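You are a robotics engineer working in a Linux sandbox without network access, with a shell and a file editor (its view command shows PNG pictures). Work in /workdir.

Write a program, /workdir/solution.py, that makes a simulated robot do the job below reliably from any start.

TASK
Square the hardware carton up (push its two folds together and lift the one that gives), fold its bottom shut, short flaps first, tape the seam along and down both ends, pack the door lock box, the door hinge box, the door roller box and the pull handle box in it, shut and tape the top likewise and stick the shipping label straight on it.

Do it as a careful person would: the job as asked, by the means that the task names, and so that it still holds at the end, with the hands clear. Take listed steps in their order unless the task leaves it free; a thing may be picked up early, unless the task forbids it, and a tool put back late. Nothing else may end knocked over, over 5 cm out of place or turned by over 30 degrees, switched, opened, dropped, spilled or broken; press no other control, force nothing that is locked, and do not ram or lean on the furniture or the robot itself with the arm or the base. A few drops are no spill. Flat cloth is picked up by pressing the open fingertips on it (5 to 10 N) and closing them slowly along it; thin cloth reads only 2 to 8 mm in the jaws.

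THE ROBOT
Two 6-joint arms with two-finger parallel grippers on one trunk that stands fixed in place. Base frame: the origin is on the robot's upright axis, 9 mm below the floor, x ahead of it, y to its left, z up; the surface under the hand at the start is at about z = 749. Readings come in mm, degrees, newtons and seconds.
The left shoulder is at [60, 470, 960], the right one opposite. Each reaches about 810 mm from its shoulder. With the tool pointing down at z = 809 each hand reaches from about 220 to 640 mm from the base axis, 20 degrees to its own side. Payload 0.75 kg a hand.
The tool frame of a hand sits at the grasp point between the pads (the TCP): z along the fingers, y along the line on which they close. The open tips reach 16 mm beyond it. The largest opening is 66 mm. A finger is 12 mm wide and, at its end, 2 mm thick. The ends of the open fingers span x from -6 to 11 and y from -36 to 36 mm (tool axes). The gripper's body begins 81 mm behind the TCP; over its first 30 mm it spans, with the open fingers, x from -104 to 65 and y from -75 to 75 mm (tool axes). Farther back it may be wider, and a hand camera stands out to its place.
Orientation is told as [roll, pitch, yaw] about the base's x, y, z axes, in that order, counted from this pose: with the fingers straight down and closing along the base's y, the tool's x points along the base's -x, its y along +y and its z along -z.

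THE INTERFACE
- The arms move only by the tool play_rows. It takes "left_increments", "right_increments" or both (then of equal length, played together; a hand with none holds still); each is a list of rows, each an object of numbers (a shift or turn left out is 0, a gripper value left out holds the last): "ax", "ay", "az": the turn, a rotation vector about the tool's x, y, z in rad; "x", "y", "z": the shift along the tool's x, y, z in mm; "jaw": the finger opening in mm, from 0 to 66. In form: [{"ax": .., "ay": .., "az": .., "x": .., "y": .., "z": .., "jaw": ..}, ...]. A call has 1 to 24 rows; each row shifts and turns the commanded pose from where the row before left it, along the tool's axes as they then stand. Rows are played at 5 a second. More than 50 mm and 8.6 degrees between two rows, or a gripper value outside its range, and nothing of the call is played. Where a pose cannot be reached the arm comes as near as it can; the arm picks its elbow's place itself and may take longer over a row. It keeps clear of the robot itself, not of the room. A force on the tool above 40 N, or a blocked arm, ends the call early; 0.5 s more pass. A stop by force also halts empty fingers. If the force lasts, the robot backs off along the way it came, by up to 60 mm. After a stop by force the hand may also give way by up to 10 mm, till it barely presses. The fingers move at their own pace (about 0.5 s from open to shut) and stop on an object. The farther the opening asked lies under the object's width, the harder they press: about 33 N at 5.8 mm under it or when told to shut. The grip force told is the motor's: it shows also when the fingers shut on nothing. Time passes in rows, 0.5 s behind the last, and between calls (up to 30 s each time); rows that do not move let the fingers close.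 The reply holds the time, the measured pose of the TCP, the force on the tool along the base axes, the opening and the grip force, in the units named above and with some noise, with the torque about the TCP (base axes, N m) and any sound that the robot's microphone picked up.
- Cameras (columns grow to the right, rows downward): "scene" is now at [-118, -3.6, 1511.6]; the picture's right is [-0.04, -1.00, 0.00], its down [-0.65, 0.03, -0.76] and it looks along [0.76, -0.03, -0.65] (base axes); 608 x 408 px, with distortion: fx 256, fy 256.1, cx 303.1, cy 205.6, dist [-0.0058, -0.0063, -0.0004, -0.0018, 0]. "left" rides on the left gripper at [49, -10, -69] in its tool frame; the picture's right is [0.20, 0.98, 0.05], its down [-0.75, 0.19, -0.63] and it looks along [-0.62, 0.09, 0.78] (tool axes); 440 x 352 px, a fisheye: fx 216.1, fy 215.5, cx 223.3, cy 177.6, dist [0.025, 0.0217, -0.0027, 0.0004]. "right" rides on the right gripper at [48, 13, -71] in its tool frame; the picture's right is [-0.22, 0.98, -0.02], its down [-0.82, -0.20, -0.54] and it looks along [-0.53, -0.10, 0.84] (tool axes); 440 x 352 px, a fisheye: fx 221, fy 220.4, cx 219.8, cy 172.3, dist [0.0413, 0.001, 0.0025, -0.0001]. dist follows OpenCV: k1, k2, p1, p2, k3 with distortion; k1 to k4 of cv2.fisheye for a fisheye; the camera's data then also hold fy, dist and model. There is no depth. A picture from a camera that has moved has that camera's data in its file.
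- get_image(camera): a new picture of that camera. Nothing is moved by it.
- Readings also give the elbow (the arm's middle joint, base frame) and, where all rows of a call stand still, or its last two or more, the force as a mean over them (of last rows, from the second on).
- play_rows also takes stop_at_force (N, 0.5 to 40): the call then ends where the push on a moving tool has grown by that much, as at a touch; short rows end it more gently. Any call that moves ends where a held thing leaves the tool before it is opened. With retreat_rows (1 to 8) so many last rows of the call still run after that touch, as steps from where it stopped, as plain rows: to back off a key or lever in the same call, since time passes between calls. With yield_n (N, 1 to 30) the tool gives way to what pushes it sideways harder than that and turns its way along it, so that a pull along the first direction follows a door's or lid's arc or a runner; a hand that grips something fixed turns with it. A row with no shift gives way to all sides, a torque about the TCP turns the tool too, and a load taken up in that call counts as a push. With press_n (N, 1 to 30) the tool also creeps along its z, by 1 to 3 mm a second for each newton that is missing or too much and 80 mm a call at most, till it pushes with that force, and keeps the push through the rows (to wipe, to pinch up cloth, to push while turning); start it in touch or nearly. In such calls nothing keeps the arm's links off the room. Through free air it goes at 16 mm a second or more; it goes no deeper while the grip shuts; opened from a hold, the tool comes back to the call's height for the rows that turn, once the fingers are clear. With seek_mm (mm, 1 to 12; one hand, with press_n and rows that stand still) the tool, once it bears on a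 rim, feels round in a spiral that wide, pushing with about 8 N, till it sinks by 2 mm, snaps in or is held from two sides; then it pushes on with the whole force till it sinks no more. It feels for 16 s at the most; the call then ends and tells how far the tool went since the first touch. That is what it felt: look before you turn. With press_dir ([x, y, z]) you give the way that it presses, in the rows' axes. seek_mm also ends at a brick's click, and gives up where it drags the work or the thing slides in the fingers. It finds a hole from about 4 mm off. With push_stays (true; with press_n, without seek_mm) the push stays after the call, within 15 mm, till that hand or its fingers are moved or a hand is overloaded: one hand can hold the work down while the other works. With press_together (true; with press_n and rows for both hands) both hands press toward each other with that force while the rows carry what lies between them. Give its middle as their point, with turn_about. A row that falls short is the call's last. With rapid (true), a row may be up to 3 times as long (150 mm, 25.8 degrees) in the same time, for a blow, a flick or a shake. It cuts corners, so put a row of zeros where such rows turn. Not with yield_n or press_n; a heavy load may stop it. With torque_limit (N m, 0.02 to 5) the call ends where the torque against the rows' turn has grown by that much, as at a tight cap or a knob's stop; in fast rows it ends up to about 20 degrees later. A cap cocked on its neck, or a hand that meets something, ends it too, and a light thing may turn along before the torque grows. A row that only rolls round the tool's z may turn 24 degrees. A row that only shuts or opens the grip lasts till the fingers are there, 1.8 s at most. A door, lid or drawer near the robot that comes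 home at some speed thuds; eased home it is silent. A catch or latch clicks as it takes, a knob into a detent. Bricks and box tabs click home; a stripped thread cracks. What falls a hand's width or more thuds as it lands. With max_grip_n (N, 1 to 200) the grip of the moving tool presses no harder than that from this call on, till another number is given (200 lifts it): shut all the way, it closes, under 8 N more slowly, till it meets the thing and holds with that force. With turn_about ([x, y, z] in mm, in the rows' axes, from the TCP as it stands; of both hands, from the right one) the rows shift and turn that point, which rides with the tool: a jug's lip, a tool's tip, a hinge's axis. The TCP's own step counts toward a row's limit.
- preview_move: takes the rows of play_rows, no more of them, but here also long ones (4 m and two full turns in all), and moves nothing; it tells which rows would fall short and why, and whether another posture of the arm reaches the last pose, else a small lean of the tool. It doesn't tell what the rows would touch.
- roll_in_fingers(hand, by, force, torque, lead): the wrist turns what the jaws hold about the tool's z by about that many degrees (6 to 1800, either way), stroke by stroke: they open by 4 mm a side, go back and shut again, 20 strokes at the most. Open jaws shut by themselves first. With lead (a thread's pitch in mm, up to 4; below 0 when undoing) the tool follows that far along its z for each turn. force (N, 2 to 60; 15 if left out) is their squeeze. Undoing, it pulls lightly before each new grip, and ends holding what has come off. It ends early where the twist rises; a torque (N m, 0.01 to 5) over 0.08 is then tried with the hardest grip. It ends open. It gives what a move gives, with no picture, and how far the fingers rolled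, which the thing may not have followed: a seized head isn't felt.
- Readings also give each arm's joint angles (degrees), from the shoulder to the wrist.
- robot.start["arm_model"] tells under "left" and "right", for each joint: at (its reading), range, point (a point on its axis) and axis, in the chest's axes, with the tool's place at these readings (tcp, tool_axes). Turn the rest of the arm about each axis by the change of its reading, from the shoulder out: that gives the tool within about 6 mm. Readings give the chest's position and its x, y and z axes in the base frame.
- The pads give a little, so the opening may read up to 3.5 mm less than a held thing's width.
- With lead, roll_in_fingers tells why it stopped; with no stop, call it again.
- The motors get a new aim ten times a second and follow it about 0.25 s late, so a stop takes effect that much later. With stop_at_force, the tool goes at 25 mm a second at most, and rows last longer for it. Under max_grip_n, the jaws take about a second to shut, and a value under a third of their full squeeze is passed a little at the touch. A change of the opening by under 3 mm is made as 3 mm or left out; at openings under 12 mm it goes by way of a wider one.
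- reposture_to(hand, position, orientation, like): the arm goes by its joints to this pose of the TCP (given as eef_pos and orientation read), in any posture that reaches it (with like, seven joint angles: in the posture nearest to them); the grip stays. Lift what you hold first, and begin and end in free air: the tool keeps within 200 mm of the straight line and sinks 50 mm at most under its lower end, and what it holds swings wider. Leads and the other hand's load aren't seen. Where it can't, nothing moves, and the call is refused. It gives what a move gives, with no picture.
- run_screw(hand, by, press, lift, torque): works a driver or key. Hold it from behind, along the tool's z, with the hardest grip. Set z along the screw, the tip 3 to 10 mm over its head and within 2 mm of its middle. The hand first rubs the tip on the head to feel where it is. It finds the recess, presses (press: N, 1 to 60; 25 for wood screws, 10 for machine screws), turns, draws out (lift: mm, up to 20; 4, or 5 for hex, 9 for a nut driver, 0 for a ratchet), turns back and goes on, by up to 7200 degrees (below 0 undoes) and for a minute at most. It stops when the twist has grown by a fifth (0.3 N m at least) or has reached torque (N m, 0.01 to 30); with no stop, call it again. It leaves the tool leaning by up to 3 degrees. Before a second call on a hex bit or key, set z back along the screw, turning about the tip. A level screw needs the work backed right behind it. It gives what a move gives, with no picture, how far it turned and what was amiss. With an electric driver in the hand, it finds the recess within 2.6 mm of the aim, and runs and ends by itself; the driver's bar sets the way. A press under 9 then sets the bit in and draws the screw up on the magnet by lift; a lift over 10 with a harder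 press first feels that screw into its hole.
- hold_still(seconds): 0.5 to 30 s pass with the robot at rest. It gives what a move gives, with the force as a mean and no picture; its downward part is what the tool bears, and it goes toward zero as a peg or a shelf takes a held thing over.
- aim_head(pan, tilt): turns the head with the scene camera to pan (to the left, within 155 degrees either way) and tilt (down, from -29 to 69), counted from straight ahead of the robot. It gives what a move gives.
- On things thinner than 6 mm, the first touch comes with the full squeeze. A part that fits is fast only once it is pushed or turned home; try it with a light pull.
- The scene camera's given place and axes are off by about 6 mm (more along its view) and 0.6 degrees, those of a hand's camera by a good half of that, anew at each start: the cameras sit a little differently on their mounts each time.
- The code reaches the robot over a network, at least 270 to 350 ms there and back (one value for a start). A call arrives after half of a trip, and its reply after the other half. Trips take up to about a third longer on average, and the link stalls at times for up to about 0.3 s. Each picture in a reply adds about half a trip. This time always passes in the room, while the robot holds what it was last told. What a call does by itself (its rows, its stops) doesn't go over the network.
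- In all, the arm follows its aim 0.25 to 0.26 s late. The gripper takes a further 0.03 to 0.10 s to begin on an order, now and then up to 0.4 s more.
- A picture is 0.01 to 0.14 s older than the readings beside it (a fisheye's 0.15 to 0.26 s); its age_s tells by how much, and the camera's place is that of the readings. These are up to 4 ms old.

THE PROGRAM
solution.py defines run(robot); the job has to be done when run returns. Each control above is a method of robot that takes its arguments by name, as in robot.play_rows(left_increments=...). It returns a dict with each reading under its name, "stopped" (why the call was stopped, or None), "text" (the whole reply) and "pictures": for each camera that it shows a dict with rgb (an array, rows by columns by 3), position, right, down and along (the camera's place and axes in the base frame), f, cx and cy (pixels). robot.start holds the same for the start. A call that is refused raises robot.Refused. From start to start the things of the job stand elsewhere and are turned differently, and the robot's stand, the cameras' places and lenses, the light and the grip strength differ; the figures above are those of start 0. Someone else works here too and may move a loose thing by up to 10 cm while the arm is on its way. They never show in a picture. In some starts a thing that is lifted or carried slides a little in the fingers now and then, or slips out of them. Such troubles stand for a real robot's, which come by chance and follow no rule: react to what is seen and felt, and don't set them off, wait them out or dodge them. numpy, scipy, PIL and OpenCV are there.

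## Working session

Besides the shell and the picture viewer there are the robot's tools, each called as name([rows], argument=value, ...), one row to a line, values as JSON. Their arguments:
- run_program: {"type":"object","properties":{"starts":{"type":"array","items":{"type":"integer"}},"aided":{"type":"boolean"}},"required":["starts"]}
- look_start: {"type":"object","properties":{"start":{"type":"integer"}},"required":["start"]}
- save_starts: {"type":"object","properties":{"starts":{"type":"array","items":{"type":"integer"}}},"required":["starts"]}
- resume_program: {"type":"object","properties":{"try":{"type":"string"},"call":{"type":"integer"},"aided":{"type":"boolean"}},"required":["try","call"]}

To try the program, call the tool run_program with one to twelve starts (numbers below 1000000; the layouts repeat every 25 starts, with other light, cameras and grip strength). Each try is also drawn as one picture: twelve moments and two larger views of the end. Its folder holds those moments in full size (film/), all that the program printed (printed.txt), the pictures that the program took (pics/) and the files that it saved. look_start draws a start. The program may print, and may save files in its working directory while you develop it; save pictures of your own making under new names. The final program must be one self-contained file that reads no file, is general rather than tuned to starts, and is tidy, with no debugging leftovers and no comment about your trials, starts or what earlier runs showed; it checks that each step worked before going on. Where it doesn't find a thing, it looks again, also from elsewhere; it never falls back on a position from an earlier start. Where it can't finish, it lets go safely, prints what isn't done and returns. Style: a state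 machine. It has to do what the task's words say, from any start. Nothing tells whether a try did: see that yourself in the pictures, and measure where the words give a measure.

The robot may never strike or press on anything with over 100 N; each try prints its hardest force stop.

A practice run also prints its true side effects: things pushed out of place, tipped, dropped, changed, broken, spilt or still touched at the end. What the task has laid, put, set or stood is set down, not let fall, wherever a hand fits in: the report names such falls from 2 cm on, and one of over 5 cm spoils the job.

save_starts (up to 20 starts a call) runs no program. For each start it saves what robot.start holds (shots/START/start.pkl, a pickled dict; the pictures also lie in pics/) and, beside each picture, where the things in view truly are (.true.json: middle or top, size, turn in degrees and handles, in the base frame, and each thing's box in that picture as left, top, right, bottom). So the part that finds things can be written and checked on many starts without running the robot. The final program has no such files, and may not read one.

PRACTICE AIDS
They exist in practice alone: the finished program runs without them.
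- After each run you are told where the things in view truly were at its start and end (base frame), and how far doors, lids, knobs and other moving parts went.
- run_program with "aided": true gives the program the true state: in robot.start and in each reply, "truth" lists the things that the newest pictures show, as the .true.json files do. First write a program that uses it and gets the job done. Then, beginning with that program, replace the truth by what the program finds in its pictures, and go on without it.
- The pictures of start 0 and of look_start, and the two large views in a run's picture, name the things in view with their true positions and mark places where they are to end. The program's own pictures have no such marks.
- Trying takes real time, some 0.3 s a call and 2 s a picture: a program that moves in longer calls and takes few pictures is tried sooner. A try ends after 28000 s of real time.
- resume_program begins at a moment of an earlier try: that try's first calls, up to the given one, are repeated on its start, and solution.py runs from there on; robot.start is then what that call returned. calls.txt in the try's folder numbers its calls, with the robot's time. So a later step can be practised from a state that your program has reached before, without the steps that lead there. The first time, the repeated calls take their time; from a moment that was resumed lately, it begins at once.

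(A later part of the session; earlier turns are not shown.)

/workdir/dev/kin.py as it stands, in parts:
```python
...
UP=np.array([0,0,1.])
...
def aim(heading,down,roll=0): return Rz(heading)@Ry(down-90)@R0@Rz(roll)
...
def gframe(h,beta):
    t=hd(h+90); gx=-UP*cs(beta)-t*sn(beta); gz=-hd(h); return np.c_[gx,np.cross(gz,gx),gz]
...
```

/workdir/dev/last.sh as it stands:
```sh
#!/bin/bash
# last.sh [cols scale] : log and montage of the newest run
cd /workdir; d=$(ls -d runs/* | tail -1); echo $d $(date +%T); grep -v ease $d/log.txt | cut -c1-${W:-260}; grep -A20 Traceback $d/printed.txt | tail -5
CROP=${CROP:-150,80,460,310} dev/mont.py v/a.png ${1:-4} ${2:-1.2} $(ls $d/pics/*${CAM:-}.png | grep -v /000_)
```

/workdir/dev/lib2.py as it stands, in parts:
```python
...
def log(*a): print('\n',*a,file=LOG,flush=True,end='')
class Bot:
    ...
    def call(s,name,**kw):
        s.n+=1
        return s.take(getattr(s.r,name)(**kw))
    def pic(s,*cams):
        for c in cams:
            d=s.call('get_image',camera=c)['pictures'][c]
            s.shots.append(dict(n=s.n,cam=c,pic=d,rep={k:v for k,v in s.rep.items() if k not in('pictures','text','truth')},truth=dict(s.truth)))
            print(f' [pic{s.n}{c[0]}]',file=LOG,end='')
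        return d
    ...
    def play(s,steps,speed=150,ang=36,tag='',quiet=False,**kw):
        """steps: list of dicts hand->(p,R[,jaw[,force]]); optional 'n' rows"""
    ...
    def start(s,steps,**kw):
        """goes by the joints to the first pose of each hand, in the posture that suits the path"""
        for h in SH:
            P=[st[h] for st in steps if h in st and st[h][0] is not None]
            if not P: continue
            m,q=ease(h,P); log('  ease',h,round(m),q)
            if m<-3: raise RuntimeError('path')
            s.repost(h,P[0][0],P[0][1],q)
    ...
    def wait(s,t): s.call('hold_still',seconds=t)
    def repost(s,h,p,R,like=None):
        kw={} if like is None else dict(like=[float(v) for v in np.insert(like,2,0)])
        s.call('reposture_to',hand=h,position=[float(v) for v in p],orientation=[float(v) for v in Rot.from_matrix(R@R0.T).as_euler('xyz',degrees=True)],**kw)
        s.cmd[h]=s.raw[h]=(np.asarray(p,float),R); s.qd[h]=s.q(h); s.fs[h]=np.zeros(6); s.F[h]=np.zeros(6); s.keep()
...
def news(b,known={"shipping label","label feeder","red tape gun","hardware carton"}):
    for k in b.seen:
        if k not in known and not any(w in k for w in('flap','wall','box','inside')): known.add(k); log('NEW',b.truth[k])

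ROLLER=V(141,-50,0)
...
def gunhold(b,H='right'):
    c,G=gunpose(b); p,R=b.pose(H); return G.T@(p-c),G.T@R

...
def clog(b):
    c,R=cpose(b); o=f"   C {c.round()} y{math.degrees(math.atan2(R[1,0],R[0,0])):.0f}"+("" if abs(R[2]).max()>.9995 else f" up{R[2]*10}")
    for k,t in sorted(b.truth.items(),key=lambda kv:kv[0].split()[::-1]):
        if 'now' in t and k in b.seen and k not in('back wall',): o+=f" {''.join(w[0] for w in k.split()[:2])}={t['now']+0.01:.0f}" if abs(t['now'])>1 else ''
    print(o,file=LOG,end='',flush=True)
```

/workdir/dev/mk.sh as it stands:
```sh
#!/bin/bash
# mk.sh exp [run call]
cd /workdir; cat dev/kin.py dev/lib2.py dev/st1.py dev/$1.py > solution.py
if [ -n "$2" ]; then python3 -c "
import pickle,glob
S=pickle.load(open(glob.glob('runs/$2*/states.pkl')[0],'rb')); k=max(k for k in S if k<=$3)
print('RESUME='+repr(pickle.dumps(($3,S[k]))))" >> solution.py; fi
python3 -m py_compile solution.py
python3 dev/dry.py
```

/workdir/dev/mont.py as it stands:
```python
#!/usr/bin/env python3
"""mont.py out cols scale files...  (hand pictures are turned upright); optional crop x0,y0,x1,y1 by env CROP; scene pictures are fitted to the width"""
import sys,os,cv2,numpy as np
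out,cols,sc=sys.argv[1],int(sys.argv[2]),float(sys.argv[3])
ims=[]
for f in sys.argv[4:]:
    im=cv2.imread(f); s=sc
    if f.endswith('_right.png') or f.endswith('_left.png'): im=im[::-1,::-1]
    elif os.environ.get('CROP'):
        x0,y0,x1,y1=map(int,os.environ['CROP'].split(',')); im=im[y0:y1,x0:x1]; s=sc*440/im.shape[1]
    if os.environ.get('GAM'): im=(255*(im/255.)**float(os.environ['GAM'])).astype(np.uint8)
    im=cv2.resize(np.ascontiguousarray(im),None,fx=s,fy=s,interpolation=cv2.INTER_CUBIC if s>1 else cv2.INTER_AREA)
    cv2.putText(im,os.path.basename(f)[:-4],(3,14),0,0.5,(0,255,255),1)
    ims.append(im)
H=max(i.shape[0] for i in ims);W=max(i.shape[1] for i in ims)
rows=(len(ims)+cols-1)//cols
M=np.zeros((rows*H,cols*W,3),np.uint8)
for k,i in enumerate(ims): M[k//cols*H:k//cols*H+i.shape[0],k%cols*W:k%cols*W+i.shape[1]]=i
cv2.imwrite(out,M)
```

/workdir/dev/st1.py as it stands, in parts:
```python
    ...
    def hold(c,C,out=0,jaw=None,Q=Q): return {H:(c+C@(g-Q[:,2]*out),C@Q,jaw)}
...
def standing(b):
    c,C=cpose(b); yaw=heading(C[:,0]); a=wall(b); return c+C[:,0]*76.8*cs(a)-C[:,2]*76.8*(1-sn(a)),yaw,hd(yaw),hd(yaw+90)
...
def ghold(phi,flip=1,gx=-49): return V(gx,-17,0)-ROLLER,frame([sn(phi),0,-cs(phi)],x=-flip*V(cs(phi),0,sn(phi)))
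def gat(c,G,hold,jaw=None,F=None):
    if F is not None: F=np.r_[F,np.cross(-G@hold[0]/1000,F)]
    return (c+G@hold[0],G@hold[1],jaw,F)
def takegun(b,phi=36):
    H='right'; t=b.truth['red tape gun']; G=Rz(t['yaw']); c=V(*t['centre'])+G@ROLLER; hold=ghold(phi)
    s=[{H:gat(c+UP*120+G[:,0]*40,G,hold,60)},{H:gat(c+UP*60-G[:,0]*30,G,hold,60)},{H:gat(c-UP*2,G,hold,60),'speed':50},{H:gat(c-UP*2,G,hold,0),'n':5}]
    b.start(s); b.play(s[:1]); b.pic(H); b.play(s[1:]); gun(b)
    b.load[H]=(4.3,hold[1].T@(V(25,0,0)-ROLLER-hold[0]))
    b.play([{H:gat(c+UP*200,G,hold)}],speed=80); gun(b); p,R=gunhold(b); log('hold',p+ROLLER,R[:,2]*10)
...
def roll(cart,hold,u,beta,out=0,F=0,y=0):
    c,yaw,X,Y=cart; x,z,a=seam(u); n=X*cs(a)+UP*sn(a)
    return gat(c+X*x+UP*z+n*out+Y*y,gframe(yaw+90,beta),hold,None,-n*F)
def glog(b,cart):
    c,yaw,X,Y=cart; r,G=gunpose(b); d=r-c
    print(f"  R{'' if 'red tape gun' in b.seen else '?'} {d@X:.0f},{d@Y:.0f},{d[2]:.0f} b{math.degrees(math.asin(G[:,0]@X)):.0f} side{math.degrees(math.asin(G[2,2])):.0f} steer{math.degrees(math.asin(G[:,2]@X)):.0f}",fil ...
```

resume_program(try="033_start7", call=58, aided=true)

```text
start 7: the program ran to its end; ended at 224 s after 9 calls; force stops 3, the hardest at 112 N; side effects: hp carton back bottom is still touched; hp carton front bottom is still touched; picture: runs/034_start7/film.png
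truly, at the start (base frame, mm): hardware carton middle [399.0, 17.0, 751.0], turned -87.0 degrees; door lock box middle [693.0, 240.0, 769.0], turned 177.0 degrees; hardware carton inside top [354.0, 15.0, 828.0], turned -87.0 degrees; door hinge box middle [576.0, 241.0, 765.0], turned 81.0 degrees; door roller box middle [345.0, 280.0, 770.0], turned -104.0 degrees; pull handle box middle [482.0, 303.0, 764.0], turned 116.0 degrees; shipping label middle [639.0, -331.0, 825.0], turned -88.0 degrees; hardware carton back bottom flap middle [317.0, -136.0, 760.0], turned to 0.0 degrees (shut 90.0, open 0.0); hardware carton front bottom flap middle [310.0, 13.0, 751.0], turned to 0.0 degrees (shut 90.0, open 0.0); hardware carton left bottom flap middle [312.0, 44.0, 758.0], turned to 0.0 degrees (shut 90.0, open 0.0); hardware carton left wall middle [397.0, 48.0, 758.0], turned to 2.0 degrees (shut 90.0, open 0.0); hardware carton back wall middle [406.0, -132.0, 760.0], turned to 178.0 degrees (shut 90.0, open 0.0); hardware carton left top flap middle [482.0, 52.0, 758.0], turned to 0.0 degrees (shut 90.0, open 0.0); hardware carton back top flap middle [494.0, -128.0, 760.0], turned to 0.0 degrees (shut 90.0, open 0.0); hardware carton front top flap middle [487.0, 22.0, 751.0], turned to 0.0 degrees (shut 90.0, open 0.0)
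truly, at the end (base frame, mm): hardware carton middle [299.0, -52.0, 876.0], turned -71.0 degrees; door lock box middle [693.0, 240.0, 769.0], turned 177.0 degrees; hardware carton inside top [371.0, -28.0, 921.0], turned -71.0 degrees; door hinge box middle [576.0, 241.0, 765.0], turned 81.0 degrees; door roller box middle [345.0, 280.0, 770.0], turned -104.0 degrees; pull handle box middle [482.0, 303.0, 764.0], turned 116.0 degrees; shipping label middle [639.0, -331.0, 825.0], turned -88.0 degrees; hardware carton left bottom flap middle [349.0, 35.0, 923.0], turned to 89.5 degrees (shut 90.0, open 0.0); hardware carton front bottom flap middle [335.0, -40.0, 930.0], turned to 84.5 degrees (shut 90.0, open 0.0); hardware carton back bottom flap middle [409.0, -19.0, 929.0], turned to 86.4 degrees (shut 90.0, open 0.0); hardware carton left wall middle [338.0, 72.0, 876.0], turned to 88.4 degrees (shut 90.0, open 0.0); hardware carton right bottom flap middle [395.0, -94.0, 923.0], turned to 89.6 degrees (shut 90.0, open 0.0); hardware carton back wall middle [445.0, -7.0, 876.0], turned to 91.6 degrees (shut 90.0, open 0.0); hardware carton left top flap middle [338.0, 72.0, 791.0], turned to -0.0 degrees (shut 90.0, open 0.0); red tape gun middle [624.0, -487.0, 779.0], turned 15.0 degrees; hardware carton front top flap middle [299.0, -52.0, 787.0], turned to 1.2 degrees (shut 90.0, open 0.0)
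truly, parts that move: hardware carton back bottom flap turns from 90 (shut) to 0 (open) degrees: 0 at the start, 0 to 90.4 on the way, 86.4 at the end; hardware carton front bottom flap turns from 90 (shut) to 0 (open) degrees: 0 at the start, 0 to 90.3 on the way, 84.5 at the end; hardware carton left bottom flap turns from 90 (shut) to 0 (open) degrees: 0 at the start, 0 to 90.3 on the way, 89.5 at the end; hardware carton left wall turns from 90 (shut) to 0 (open) degrees: 2 at the start, 2 to 88.4 on the way, 88.4 at the end; hardware carton back wall turns from 90 (shut) to 0 (open) degrees: 178 at the start, 91.6 to 178 on the way, 91.6 at the end; hardware carton left top flap turns from 90 (shut) to 0 (open) degrees: 0 at the start, 0 to 0 on the way, -0 at the end; hardware carton back top flap turns from 90 (shut) to 0 (open) degrees: 0 at the start, 0 to 0 on the way, 0 at the end; hardware carton front top flap turns from 90 (shut) to 0 (open) degrees: 0 at the start, 0 to 1.8 on the way, 1.2 at the end
```

```bash
cd /workdir && CAM=right dev/last.sh 2 1.7
```

```text
runs/034_start7 23:10:17

 #59  |r 429,-401,999 e-1,-1,-1 P0,0,2 g65.9
```

View /workdir/v/a.png

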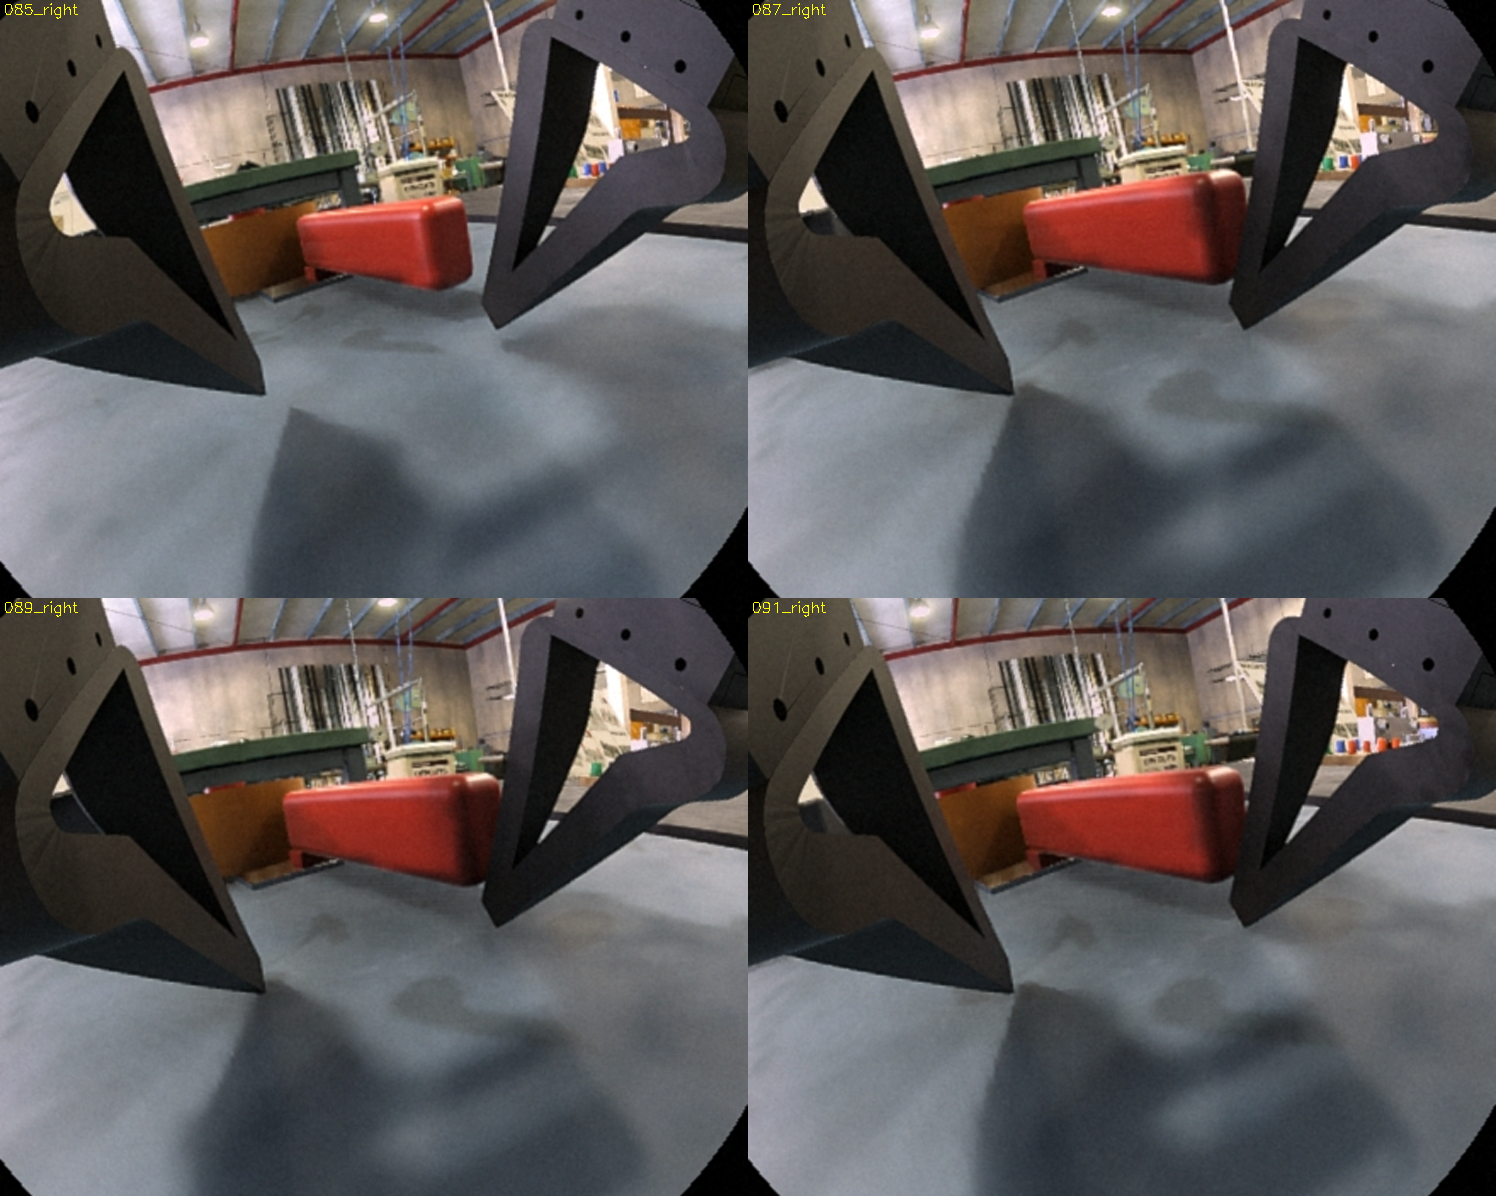

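```bash
cd /workdir && cut -c1-200 runs/034_start7/log.txt; python3 - <<'E'
import cv2
import glob
f=['runs/016_start5/pics/006_right.png','runs/016_start5/pics/009_right.png']
import numpy as np
cv2.imwrite('v/a.png',np.hstack([cv2.resize(cv2.imread(x),None,fx=1.7,fy=1.7,interpolation=cv2.INTER_CUBIC) for x in f]))
E
```

```text
 #59  |r 429,-401,999 e-1,-1,-1 P0,0,2 g65.9
   ease right 21 [ -6.4  19.2 148.   -8.9 -27.2   3.1] [pic61r]   G  [588.0, -495.0, 779.0] [[500.0, -532.0, 779.0]] 12.0 0 [750.0, 808.0]
   ease right 3 [  1.1  34.4 112.7   4.5  -9.1  -3.6] [pic63r]   G  [621.0, -488.0, 779.0] [[535.0, -529.0, 779.0]] 15.0 0 [750.0, 808.0]
   ease right 15 [ -22.5   55.2   88.3   91.8   50.2 -136.6] [pic65r]   G  [624.0, -487.0, 779.0] [[538.0, -528.0, 779.0]] 15.0 0 [750.0, 808.0]
   ease right 15 [ 20.9  54.6  90.4 -98.8  46.5 139.2] [pic67r]   G  [624.0, -487.0, 779.0] [[538.0, -528.0, 779.0]] 15.0 0 [750.0, 808.0]
```

View /workdir/v/a.png

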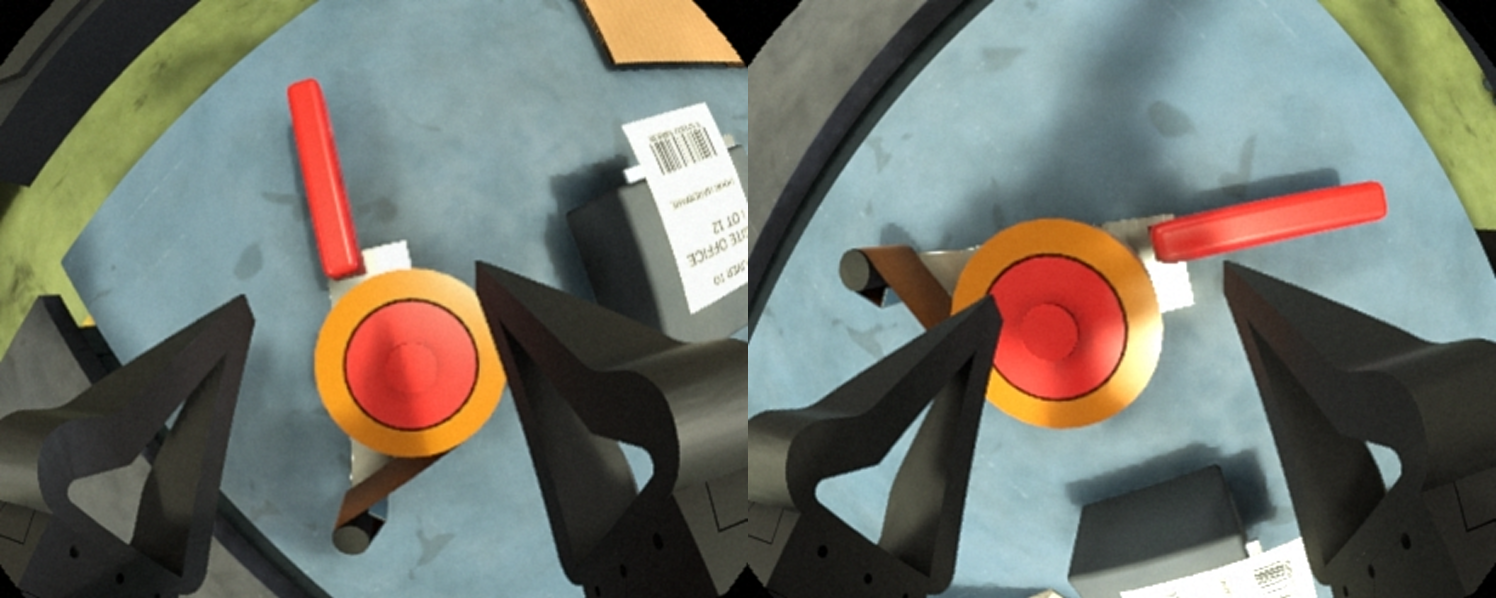

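```bash
cd /workdir && cat > dev/e6.py <<'E'
def main(b):
    H='right'; cart=standing(b); news(b); b.call('aim_head',pan=0,tilt=45)
    b.truth['red tape gun']={'centre':[588,-495,779],'yaw':12,'handles':[[500,-532,779]],'tilt':0,'foot_top_z':0}
    takegun(b); hold=ghold(42)
    be=0
    P=[{H:roll(cart,hold,0,be,out=90)}]+[{H:roll(cart,hold,u,be)} for u in (-45,0,20,120)]
    b.start(P); b.play([{H:roll(cart,hold,-40,be,out=45)}]); b.pic('scene','left',H); glog(b,cart); hold=gunhold(b); log('hold',hold[0]+ROLLER,hold[1][:,2]*10)
E
dev/mk.sh e6 033 58
```

```text
   ease right 8 [ -9.5  20.3 102.   28.7  26.6 -43.8]
   ease right 17 [  33.3  -11.4  104.1  -16.2   41.4 -158. ]
```

resume_program(try="033_start7", call=58, aided=true)

```text
start 7: the program ran to its end; ended at 233 s after 11 calls; force stops 0; side effects: hp carton back bottom is still touched; hp carton front bottom is still touched; hp gun is still touched; picture: runs/035_start7/film.png
truly, at the start (base frame, mm): hardware carton middle [399.0, 17.0, 751.0], turned -87.0 degrees; door lock box middle [693.0, 240.0, 769.0], turned 177.0 degrees; hardware carton inside top [354.0, 15.0, 828.0], turned -87.0 degrees; door hinge box middle [576.0, 241.0, 765.0], turned 81.0 degrees; door roller box middle [345.0, 280.0, 770.0], turned -104.0 degrees; pull handle box middle [482.0, 303.0, 764.0], turned 116.0 degrees; shipping label middle [639.0, -331.0, 825.0], turned -88.0 degrees; hardware carton back bottom flap middle [317.0, -136.0, 760.0], turned to 0.0 degrees (shut 90.0, open 0.0); hardware carton front bottom flap middle [310.0, 13.0, 751.0], turned to 0.0 degrees (shut 90.0, open 0.0); hardware carton left bottom flap middle [312.0, 44.0, 758.0], turned to 0.0 degrees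 (shut 90.0, open 0.0); hardware carton left wall middle [397.0, 48.0, 758.0], turned to 2.0 degrees (shut 90.0, open 0.0); hardware carton back wall middle [406.0, -132.0, 760.0], turned to 178.0 degrees (shut 90.0, open 0.0); hardware carton left top flap middle [482.0, 52.0, 758.0], turned to 0.0 degrees (shut 90.0, open 0.0); hardware carton back top flap middle [494.0, -128.0, 760.0], turned to 0.0 degrees (shut 90.0, open 0.0); hardware carton front top flap middle [487.0, 22.0, 751.0], turned to 0.0 degrees (shut 90.0, open 0.0)
truly, at the end (base frame, mm): hardware carton middle [297.0, -50.0, 876.0], turned -71.0 degrees; door lock box middle [693.0, 240.0, 769.0], turned 177.0 degrees; hardware carton inside top [370.0, -25.0, 921.0], turned -71.0 degrees; door hinge box middle [576.0, 241.0, 765.0], turned 81.0 degrees; door roller box middle [345.0, 280.0, 770.0], turned -104.0 degrees; pull handle box middle [482.0, 303.0, 764.0], turned 116.0 degrees; shipping label middle [639.0, -331.0, 825.0], turned -88.0 degrees; hardware carton left bottom flap middle [348.0, 38.0, 923.0], turned to 90.3 degrees (shut 90.0, open 0.0); hardware carton front bottom flap middle [333.0, -37.0, 926.0], turned to 90.3 degrees (shut 90.0, open 0.0); hardware carton back bottom flap middle [408.0, -17.0, 926.0], turned to 90.3 degrees (shut 90.0, open 0.0); red tape gun middle [443.0, -232.0, 1022.0], turned 106.0 degrees; hardware carton left wall middle [336.0, 74.0, 876.0], turned to 88.3 degrees (shut 90.0, open 0.0); hardware carton right bottom flap middle [394.0, -92.0, 923.0], turned to 90.1 degrees (shut 90.0, open 0.0); hardware carton back wall middle [444.0, -4.0, 876.0], turned to 91.7 degrees (shut 90.0, open 0.0); hardware carton right wall middle [405.0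, -128.0, 876.0], turned to 88.3 degrees (shut 90.0, open 0.0); hardware carton left top flap middle [336.0, 74.0, 791.0], turned to -0.0 degrees (shut 90.0, open 0.0)
truly, parts that move: hardware carton back bottom flap turns from 90 (shut) to 0 (open) degrees: 0 at the start, 0 to 90.4 on the way, 90.3 at the end; hardware carton front bottom flap turns from 90 (shut) to 0 (open) degrees: 0 at the start, 0 to 90.3 on the way, 90.3 at the end; hardware carton left bottom flap turns from 90 (shut) to 0 (open) degrees: 0 at the start, 0 to 90.3 on the way, 90.3 at the end; hardware carton left wall turns from 90 (shut) to 0 (open) degrees: 2 at the start, 2 to 88.3 on the way, 88.3 at the end; hardware carton back wall turns from 90 (shut) to 0 (open) degrees: 178 at the start, 91.7 to 178 on the way, 91.7 at the end; hardware carton left top flap turns from 90 (shut) to 0 (open) degrees: 0 at the start, 0 to 0 on the way, -0 at the end; hardware carton back top flap turns from 90 (shut) to 0 (open) degrees: 0 at the start, 0 to 0 on the way, 0 at the end; hardware carton front top flap turns from 90 (shut) to 0 (open) degrees: 0 at the start, 0 to 1.6 on the way, 1.4 at the end
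```

```bash
cd /workdir && CROP=190,50,500,330 dev/last.sh 3 1.0
```

```text
runs/035_start7 23:11:56

 #61  |r 582,-513,897 e0,1,-2 P-1,0,1 g59.8 [pic62r]
 #63  |r 546,-521,779 e3,1,2 P-4,0,2 g22.1   G  [593.0, -501.0, 779.0] [[505.0, -537.0, 779.0]] 11.0 0 [750.0, 808.0]
 #64  |r 546,-520,977 e3,2,-2 P-3,0,8 g21.8   G  [595.0, -498.0, 974.0] [[506.0, -531.0, 980.0]] 10.0 5 [931.0, 1017.0]
 hold [-51.6 -13.6  -0.6] [ 6.4  0.3 -7.7]
 #66  |r 435,-214,1079 e0,1,0 P-3,-2,5 g21.8 [pic67s] [pic68l] [pic69r]  R 158,1,8 b-4 side0 steer0
 hold [-55.4 -22.6   1.9] [ 6.6  0.4 -7.5]
```

View /workdir/v/a.png

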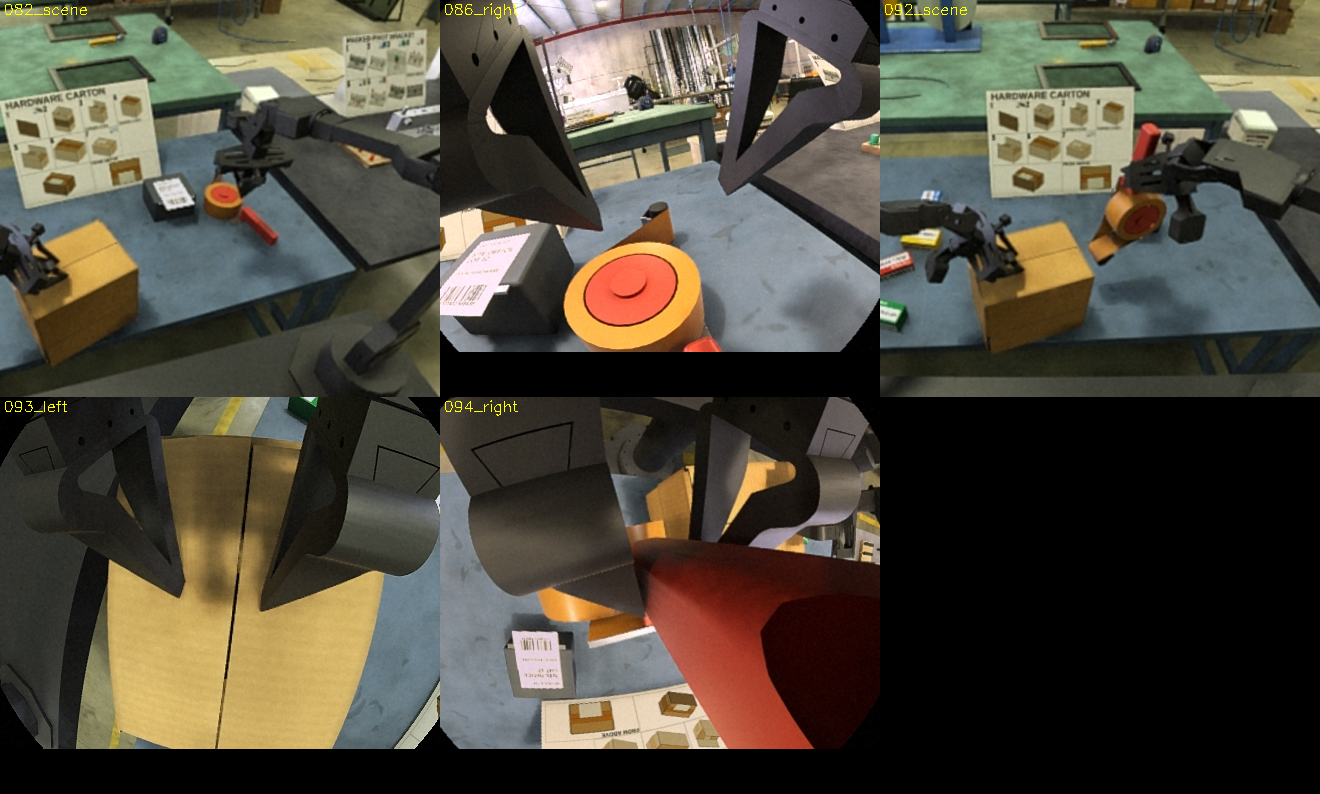

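```bash
cd /workdir && cat > dev/e6.py <<'E'
def main(b):
    H='right'; cart=standing(b); news(b); hold=gunhold(b); be=0
    def go(us,F,out=0,be=0,**k): b.play([{H:roll(cart,hold,u,be,out=out,F=F)} for u in us],speed=25,**k); glog(b,cart); clog(b)
    go([-42],0,5); go([-42,-42,-42],6); go([-25],6); go([-5],6); b.pic('scene')
    go([0,5,10,15,20,35],7); b.pic('scene','left'); go([75],8); b.pic('scene','left',H)
E
dev/mk.sh e6 035 69
```

```text
(no output)
```

resume_program(try="035_start7", call=69, aided=true)

```text
start 7: the program ran to its end; ended at 248 s after 12 calls; force stops 0; side effects: hp carton back bottom is still touched; hp carton front bottom is still touched; hp gun is still touched; picture: runs/036_start7/film.png
truly, at the start (base frame, mm): hardware carton middle [399.0, 17.0, 751.0], turned -87.0 degrees; door lock box middle [693.0, 240.0, 769.0], turned 177.0 degrees; hardware carton inside top [354.0, 15.0, 828.0], turned -87.0 degrees; door hinge box middle [576.0, 241.0, 765.0], turned 81.0 degrees; door roller box middle [345.0, 280.0, 770.0], turned -104.0 degrees; pull handle box middle [482.0, 303.0, 764.0], turned 116.0 degrees; shipping label middle [639.0, -331.0, 825.0], turned -88.0 degrees; hardware carton back bottom flap middle [317.0, -136.0, 760.0], turned to 0.0 degrees (shut 90.0, open 0.0); hardware carton front bottom flap middle [310.0, 13.0, 751.0], turned to 0.0 degrees (shut 90.0, open 0.0); hardware carton left bottom flap middle [312.0, 44.0, 758.0], turned to 0.0 degrees (shut 90.0, open 0.0); hardware carton left wall middle [397.0, 48.0, 758.0], turned to 2.0 degrees (shut 90.0, open 0.0); hardware carton back wall middle [406.0, -132.0, 760.0], turned to 178.0 degrees (shut 90.0, open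 0.0); hardware carton left top flap middle [482.0, 52.0, 758.0], turned to 0.0 degrees (shut 90.0, open 0.0); hardware carton back top flap middle [494.0, -128.0, 760.0], turned to 0.0 degrees (shut 90.0, open 0.0); hardware carton front top flap middle [487.0, 22.0, 751.0], turned to 0.0 degrees (shut 90.0, open 0.0)
truly, at the end (base frame, mm): hardware carton middle [297.0, -50.0, 876.0], turned -71.0 degrees; door lock box middle [693.0, 240.0, 769.0], turned 177.0 degrees; hardware carton inside top [370.0, -25.0, 921.0], turned -71.0 degrees; door hinge box middle [576.0, 241.0, 765.0], turned 81.0 degrees; door roller box middle [345.0, 280.0, 770.0], turned -104.0 degrees; pull handle box middle [482.0, 303.0, 764.0], turned 116.0 degrees; shipping label middle [639.0, -331.0, 825.0], turned -88.0 degrees; hardware carton left bottom flap middle [348.0, 38.0, 923.0], turned to 90.3 degrees (shut 90.0, open 0.0); hardware carton front bottom flap middle [333.0, -37.0, 926.0], turned to 90.3 degrees (shut 90.0, open 0.0); hardware carton back bottom flap middle [408.0, -17.0, 926.0], turned to 90.3 degrees (shut 90.0, open 0.0); red tape gun middle [417.0, -158.0, 1056.0], turned -82.0 degrees; hardware carton left wall middle [336.0, 74.0, 876.0], turned to 88.3 degrees (shut 90.0, open 0.0); hardware carton right bottom flap middle [394.0, -92.0, 923.0], turned to 90.1 degrees (shut 90.0, open 0.0); hardware carton back wall middle [444.0, -4.0, 876.0], turned to 91.7 degrees (shut 90.0, open 0.0); hardware carton right wall middle [405.0, -128.0, 876.0], turned to 88.3 degrees (shut 90.0, open 0.0); hardware carton left top flap middle [336.0, 74.0, 791.0], turned to -0.0 degrees (shut 90.0, open 0.0)
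truly, parts that move: hardware carton back bottom flap turns from 90 (shut) to 0 (open) degrees: 0 at the start, 0 to 90.4 on the way, 90.3 at the end; hardware carton front bottom flap turns from 90 (shut) to 0 (open) degrees: 0 at the start, 0 to 90.3 on the way, 90.3 at the end; hardware carton left bottom flap turns from 90 (shut) to 0 (open) degrees: 0 at the start, 0 to 90.3 on the way, 90.3 at the end; hardware carton left wall turns from 90 (shut) to 0 (open) degrees: 2 at the start, 2 to 88.3 on the way, 88.3 at the end; hardware carton back wall turns from 90 (shut) to 0 (open) degrees: 178 at the start, 91.7 to 178 on the way, 91.7 at the end; hardware carton left top flap turns from 90 (shut) to 0 (open) degrees: 0 at the start, 0 to 0 on the way, -0 at the end; hardware carton back top flap turns from 90 (shut) to 0 (open) degrees: 0 at the start, 0 to 0 on the way, 0 at the end; hardware carton front top flap turns from 90 (shut) to 0 (open) degrees: 0 at the start, 0 to 1.6 on the way, 1.6 at the end
```

```bash
cd /workdir && sed -i 's/| grep -v \/000_)/| grep -v \/000_ | tail -n +${SKIP:-2})/' dev/last.sh; CROP=230,120,410,290 dev/last.sh 3 1.0
```

```text
runs/036_start7 23:15:42

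 #70  |r 420,-174,1072 e0,-1,-8 P-2,-1,5 g21.8  R 130,-7,1 b0 side2 steer-0   C [370. -25. 876.] y-71 bb=90 fb=90 lb=90 rb=90 lw=88 rw=88
 #71  |r 411,-157,1074 e-7,11,-5 P-2,3,1 g22.9 <<heard: rip>>  R 122,-4,1 b4 side0 steer-0   C [370. -25. 876.] y-71 bb=90 fb=90 lb=90 rb=90 lw=88 rw=88
 #72  |r 411,-154,1087 e-8,14,-10 P-4,1,5 g23.2 <<heard: rip>>  R 120,-4,14 b4 side0 steer0   C [370. -25. 876.] y-71 bb=90 fb=90 lb=90 rb=90 lw=88 rw=88
 #73  |r 410,-155,1109 e-8,14,-8 P-3,2,3 g23.4 <<heard: rip>>  R 120,-3,36 b4 side-0 steer0   C [370. -25. 876.] y-71 bb=90 fb=90 lb=90 rb=90 lw=88 rw=88 [pic74s]
 #75  |r 413,-152,1111 e3,-10,-23 P0,2,0 g21.8  R 121,-7,35 b5 side2 steer-1   C [370. -25. 876.] y-71 bb=90 fb=90 lb=90 rb=90 lw=88 rw=88 [pic76s] [pic77l]
 #78  |r 409,-124,1109 e12,-20,-25 P-2,3,-2 g23.4 <<heard: rip>>  R 121,-4,31 b13 side2 steer-2   C [370. -25. 876.] y-71 bb=90 fb=90 lb=90 rb=90 lw=88 rw=88 [pic79s] [pic80l] [pic81r]
```

View /workdir/v/a.png

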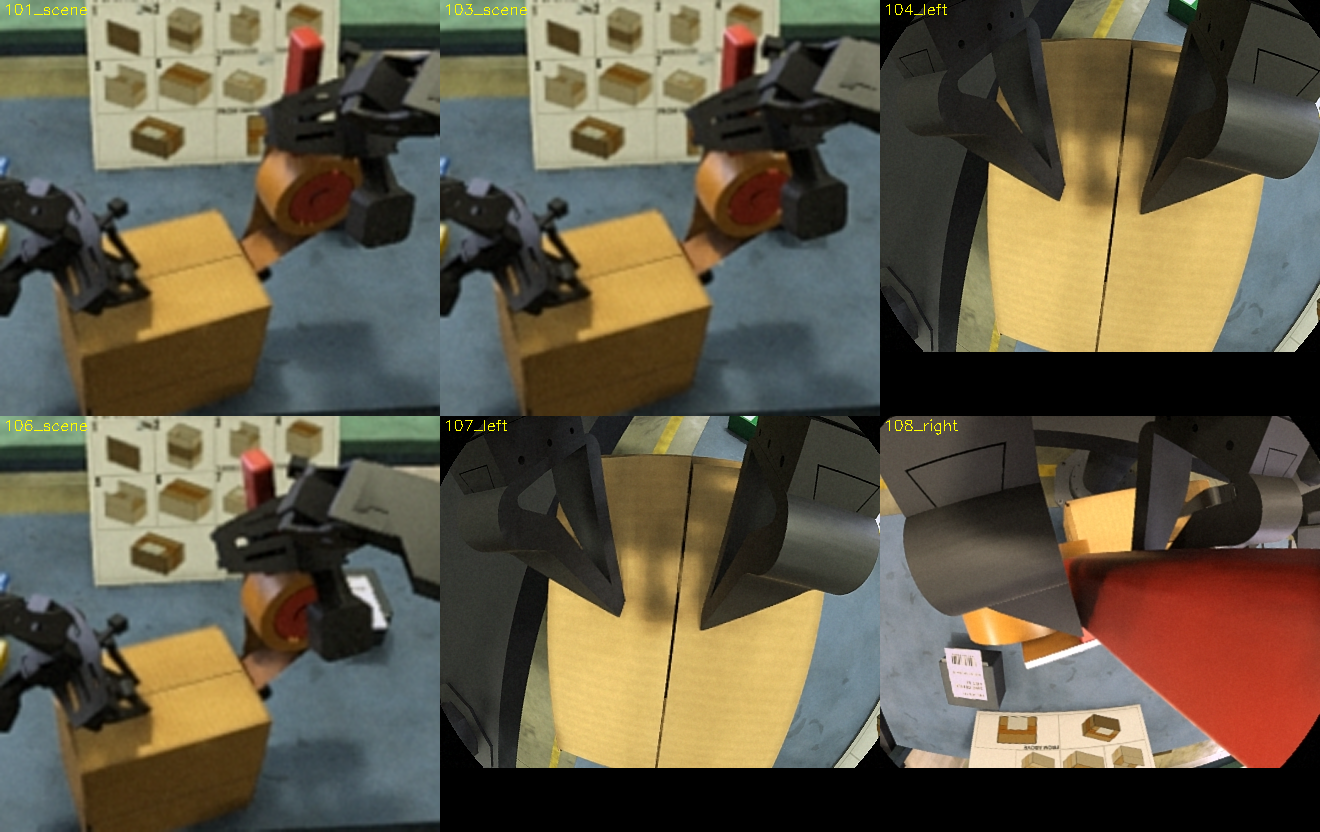

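```bash
cd /workdir && cat > dev/e6.py <<'E'
def main(b):
    H='right'; cart=standing(b); news(b); hold=ghold(41.5,1,-55); hold[0][1]-=4; be=0; c,yaw,X,Y=cart
    def go(pts,be=0,**k):
        b.play([{H:gat(c+X*x+UP*z+Y*3,gframe(yaw+90,be),hold,None,X*fx+UP*fz)} for x,z,fx,fz in pts],speed=25,**k); glog(b,cart); clog(b)
    go([(121,58,-4,5)]); go([(118,68,-4,5),(100,68,-3,3)]); b.pic('scene')
    go([(90,65,-3,-4),(55,65,-3,-5)]); b.pic('scene','left')
    p,R=b.cmd['left']; b.play([{'left':(p+UP*25,R)}],speed=25); clog(b); b.wait(3); clog(b); b.pic('scene')
    b.play([{'left':(p+UP*60-X*130,aim(yaw,30,180))}]); clog(b); b.pic('scene','left')
E
dev/mk.sh e6 036 74
```

```text
(no output)
```

resume_program(try="036_start7", call=74, aided=true)

```text
start 7: the program ran to its end; ended at 258 s after 12 calls; force stops 0; side effects: hp gun is still touched; picture: runs/037_start7/film.png
truly, at the start (base frame, mm): hardware carton middle [399.0, 17.0, 751.0], turned -87.0 degrees; door lock box middle [693.0, 240.0, 769.0], turned 177.0 degrees; hardware carton inside top [354.0, 15.0, 828.0], turned -87.0 degrees; door hinge box middle [576.0, 241.0, 765.0], turned 81.0 degrees; door roller box middle [345.0, 280.0, 770.0], turned -104.0 degrees; pull handle box middle [482.0, 303.0, 764.0], turned 116.0 degrees; shipping label middle [639.0, -331.0, 825.0], turned -88.0 degrees; hardware carton back bottom flap middle [317.0, -136.0, 760.0], turned to 0.0 degrees (shut 90.0, open 0.0); hardware carton front bottom flap middle [310.0, 13.0, 751.0], turned to 0.0 degrees (shut 90.0, open 0.0); hardware carton left bottom flap middle [312.0, 44.0, 758.0], turned to 0.0 degrees (shut 90.0, open 0.0); hardware carton left wall middle [397.0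, 48.0, 758.0], turned to 2.0 degrees (shut 90.0, open 0.0); hardware carton back wall middle [406.0, -132.0, 760.0], turned to 178.0 degrees (shut 90.0, open 0.0); hardware carton left top flap middle [482.0, 52.0, 758.0], turned to 0.0 degrees (shut 90.0, open 0.0); hardware carton back top flap middle [494.0, -128.0, 760.0], turned to 0.0 degrees (shut 90.0, open 0.0); hardware carton front top flap middle [487.0, 22.0, 751.0], turned to 0.0 degrees (shut 90.0, open 0.0)
truly, at the end (base frame, mm): hardware carton middle [297.0, -49.0, 876.0], turned -71.0 degrees; door lock box middle [693.0, 240.0, 769.0], turned 177.0 degrees; hardware carton inside top [369.0, -24.0, 921.0], turned -71.0 degrees; door hinge box middle [576.0, 241.0, 765.0], turned 81.0 degrees; door roller box middle [345.0, 280.0, 770.0], turned -104.0 degrees; pull handle box middle [482.0, 303.0, 764.0], turned 116.0 degrees; shipping label middle [639.0, -331.0, 825.0], turned -88.0 degrees; red tape gun middle [396.0, -111.0, 1077.0], turned 122.0 degrees; hardware carton left bottom flap middle [346.0, 38.0, 923.0], turned to 90.2 degrees (shut 90.0, open 0.0); hardware carton left wall middle [335.0, 75.0, 876.0], turned to 88.3 degrees (shut 90.0, open 0.0); hardware carton front bottom flap middle [333.0, -37.0, 927.0], turned to 90.3 degrees (shut 90.0, open 0.0); hardware carton back bottom flap middle [407.0, -15.0, 926.0], turned to 90.3 degrees (shut 90.0, open 0.0); hardware carton left top flap middle [335.0, 75.0, 791.0], turned to -0.0 degrees (shut 90.0, open 0.0); hardware carton back wall middle [443.0, -3.0, 876.0], turned to 91.7 degrees (shut 90.0, open 0.0); hardware carton front top flap middle [297.0, -49.0, 787.0], turned to 1.5 degrees (shut 90.0, open 0.0)
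truly, parts that move: hardware carton back bottom flap turns from 90 (shut) to 0 (open) degrees: 0 at the start, 0 to 90.4 on the way, 90.3 at the end; hardware carton front bottom flap turns from 90 (shut) to 0 (open) degrees: 0 at the start, 0 to 90.3 on the way, 90.3 at the end; hardware carton left bottom flap turns from 90 (shut) to 0 (open) degrees: 0 at the start, 0 to 90.3 on the way, 90.2 at the end; hardware carton left wall turns from 90 (shut) to 0 (open) degrees: 2 at the start, 2 to 88.3 on the way, 88.3 at the end; hardware carton back wall turns from 90 (shut) to 0 (open) degrees: 178 at the start, 91.7 to 178 on the way, 91.7 at the end; hardware carton left top flap turns from 90 (shut) to 0 (open) degrees: 0 at the start, 0 to 0 on the way, -0 at the end; hardware carton back top flap turns from 90 (shut) to 0 (open) degrees: 0 at the start, 0 to 0 on the way, 0 at the end; hardware carton front top flap turns from 90 (shut) to 0 (open) degrees: 0 at the start, 0 to 1.5 on the way, 1.5 at the end
```

```bash
cd /workdir && CROP=230,120,410,290 dev/last.sh 3 1.0
```

```text
runs/037_start7 23:17:39

 #75  |r 417,-154,1136 e-5,14,6 P-2,1,1 g23.4 <<heard: rip>>  R 107,6,64 b-0 side-1 steer0   C [370. -25. 876.] y-71 bb=90 fb=90 lb=90 rb=90 lw=88 rw=88
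 #76  |r 406,-134,1140 e-10,15,0 P-2,-2,5 g21.8  R 63,-5,72 b-6 side1 steer0   C [370. -25. 876.] y-71 bb=90 fb=90 lb=90 rb=90 lw=88 rw=88 [pic77s]
 #78  |r 392,-95,1134 e-9,11,-3 P0,1,-3 g21.8 <<heard: rip, rip>>  R 27,-8,65 b-5 side2 steer0   C [370. -25. 876.] y-71 bb=90 fb=90 lb=90 rb=90 lw=88 rw=88 [pic79s] [pic80l]
 #81  |l 358,1,963 e-2,0,-2 P0,1,3 g39.8   C [369. -24. 876.] y-71 bb=90 fb=90 lb=90 rb=90 lw=88 rw=88   C [369. -24. 876.] y-71 bb=90 fb=90 lb=90 rb=90 lw=88 rw=88 [pic83s]
 #84  |l 320,124,1000 e1,0,0 P-1,2,3 g39.8   C [369. -24. 876.] y-71 bb=90 fb=90 lb=90 rb=90 lw=88 rw=88 [pic85s] [pic86l]
```

View /workdir/v/a.png

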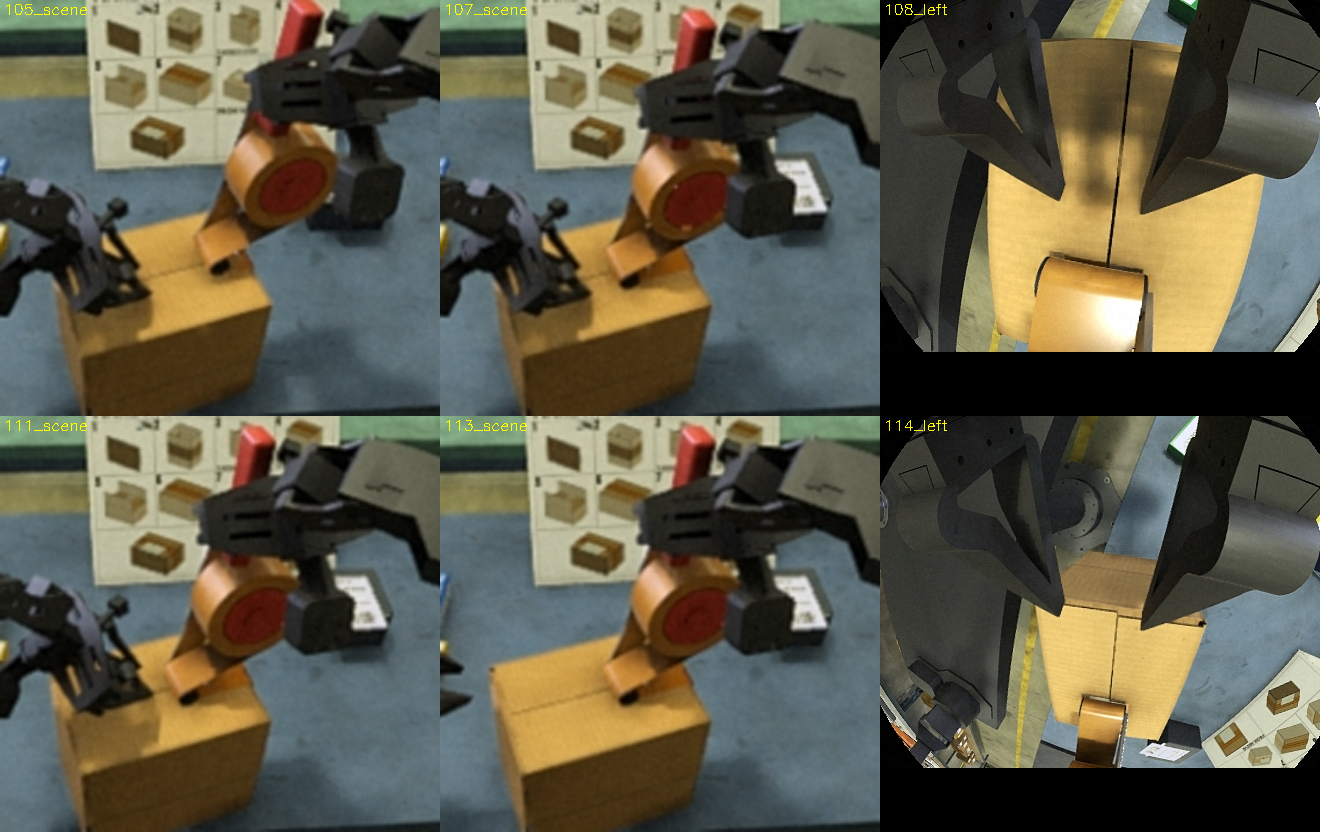

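```bash
cd /workdir && cat > dev/e6.py <<'E'
def main(b):
    H='right'; cart=standing(b); news(b); hold=ghold(41.5,1,-55); hold[0][1]-=4; be=0; c,yaw,X,Y=cart
    def go(pts,be=0,**k):
        b.play([{H:gat(c+X*(x+8)+UP*z+Y*6,gframe(yaw+90,be),hold,None,X*fx+UP*fz)} for x,z,fx,fz in pts],speed=30,**k); glog(b,cart); clog(b)
    b.repost('left',c-X*230-Y*10+UP*40,aim(yaw+10,15,180))
    go([(20,65,0,-6),(-50,65,0,-6)]); go([(-105,65,0,-6)]); b.pic('scene','left')
    go([(-125,58,0,0),(-138,40,0,0)],4); b.pic('left')
    go([(-138,10,0,0)],6); b.pic('left')
    go([(-138,-15,0,0)],8); b.pic('scene','left')
    go([(-128,-15,1,0)],8); b.pic('left')
    go([(-140,-40,0,0)],8); b.pic('scene','left')
E
dev/mk.sh e6 037 86
```

```text
(no output)
```

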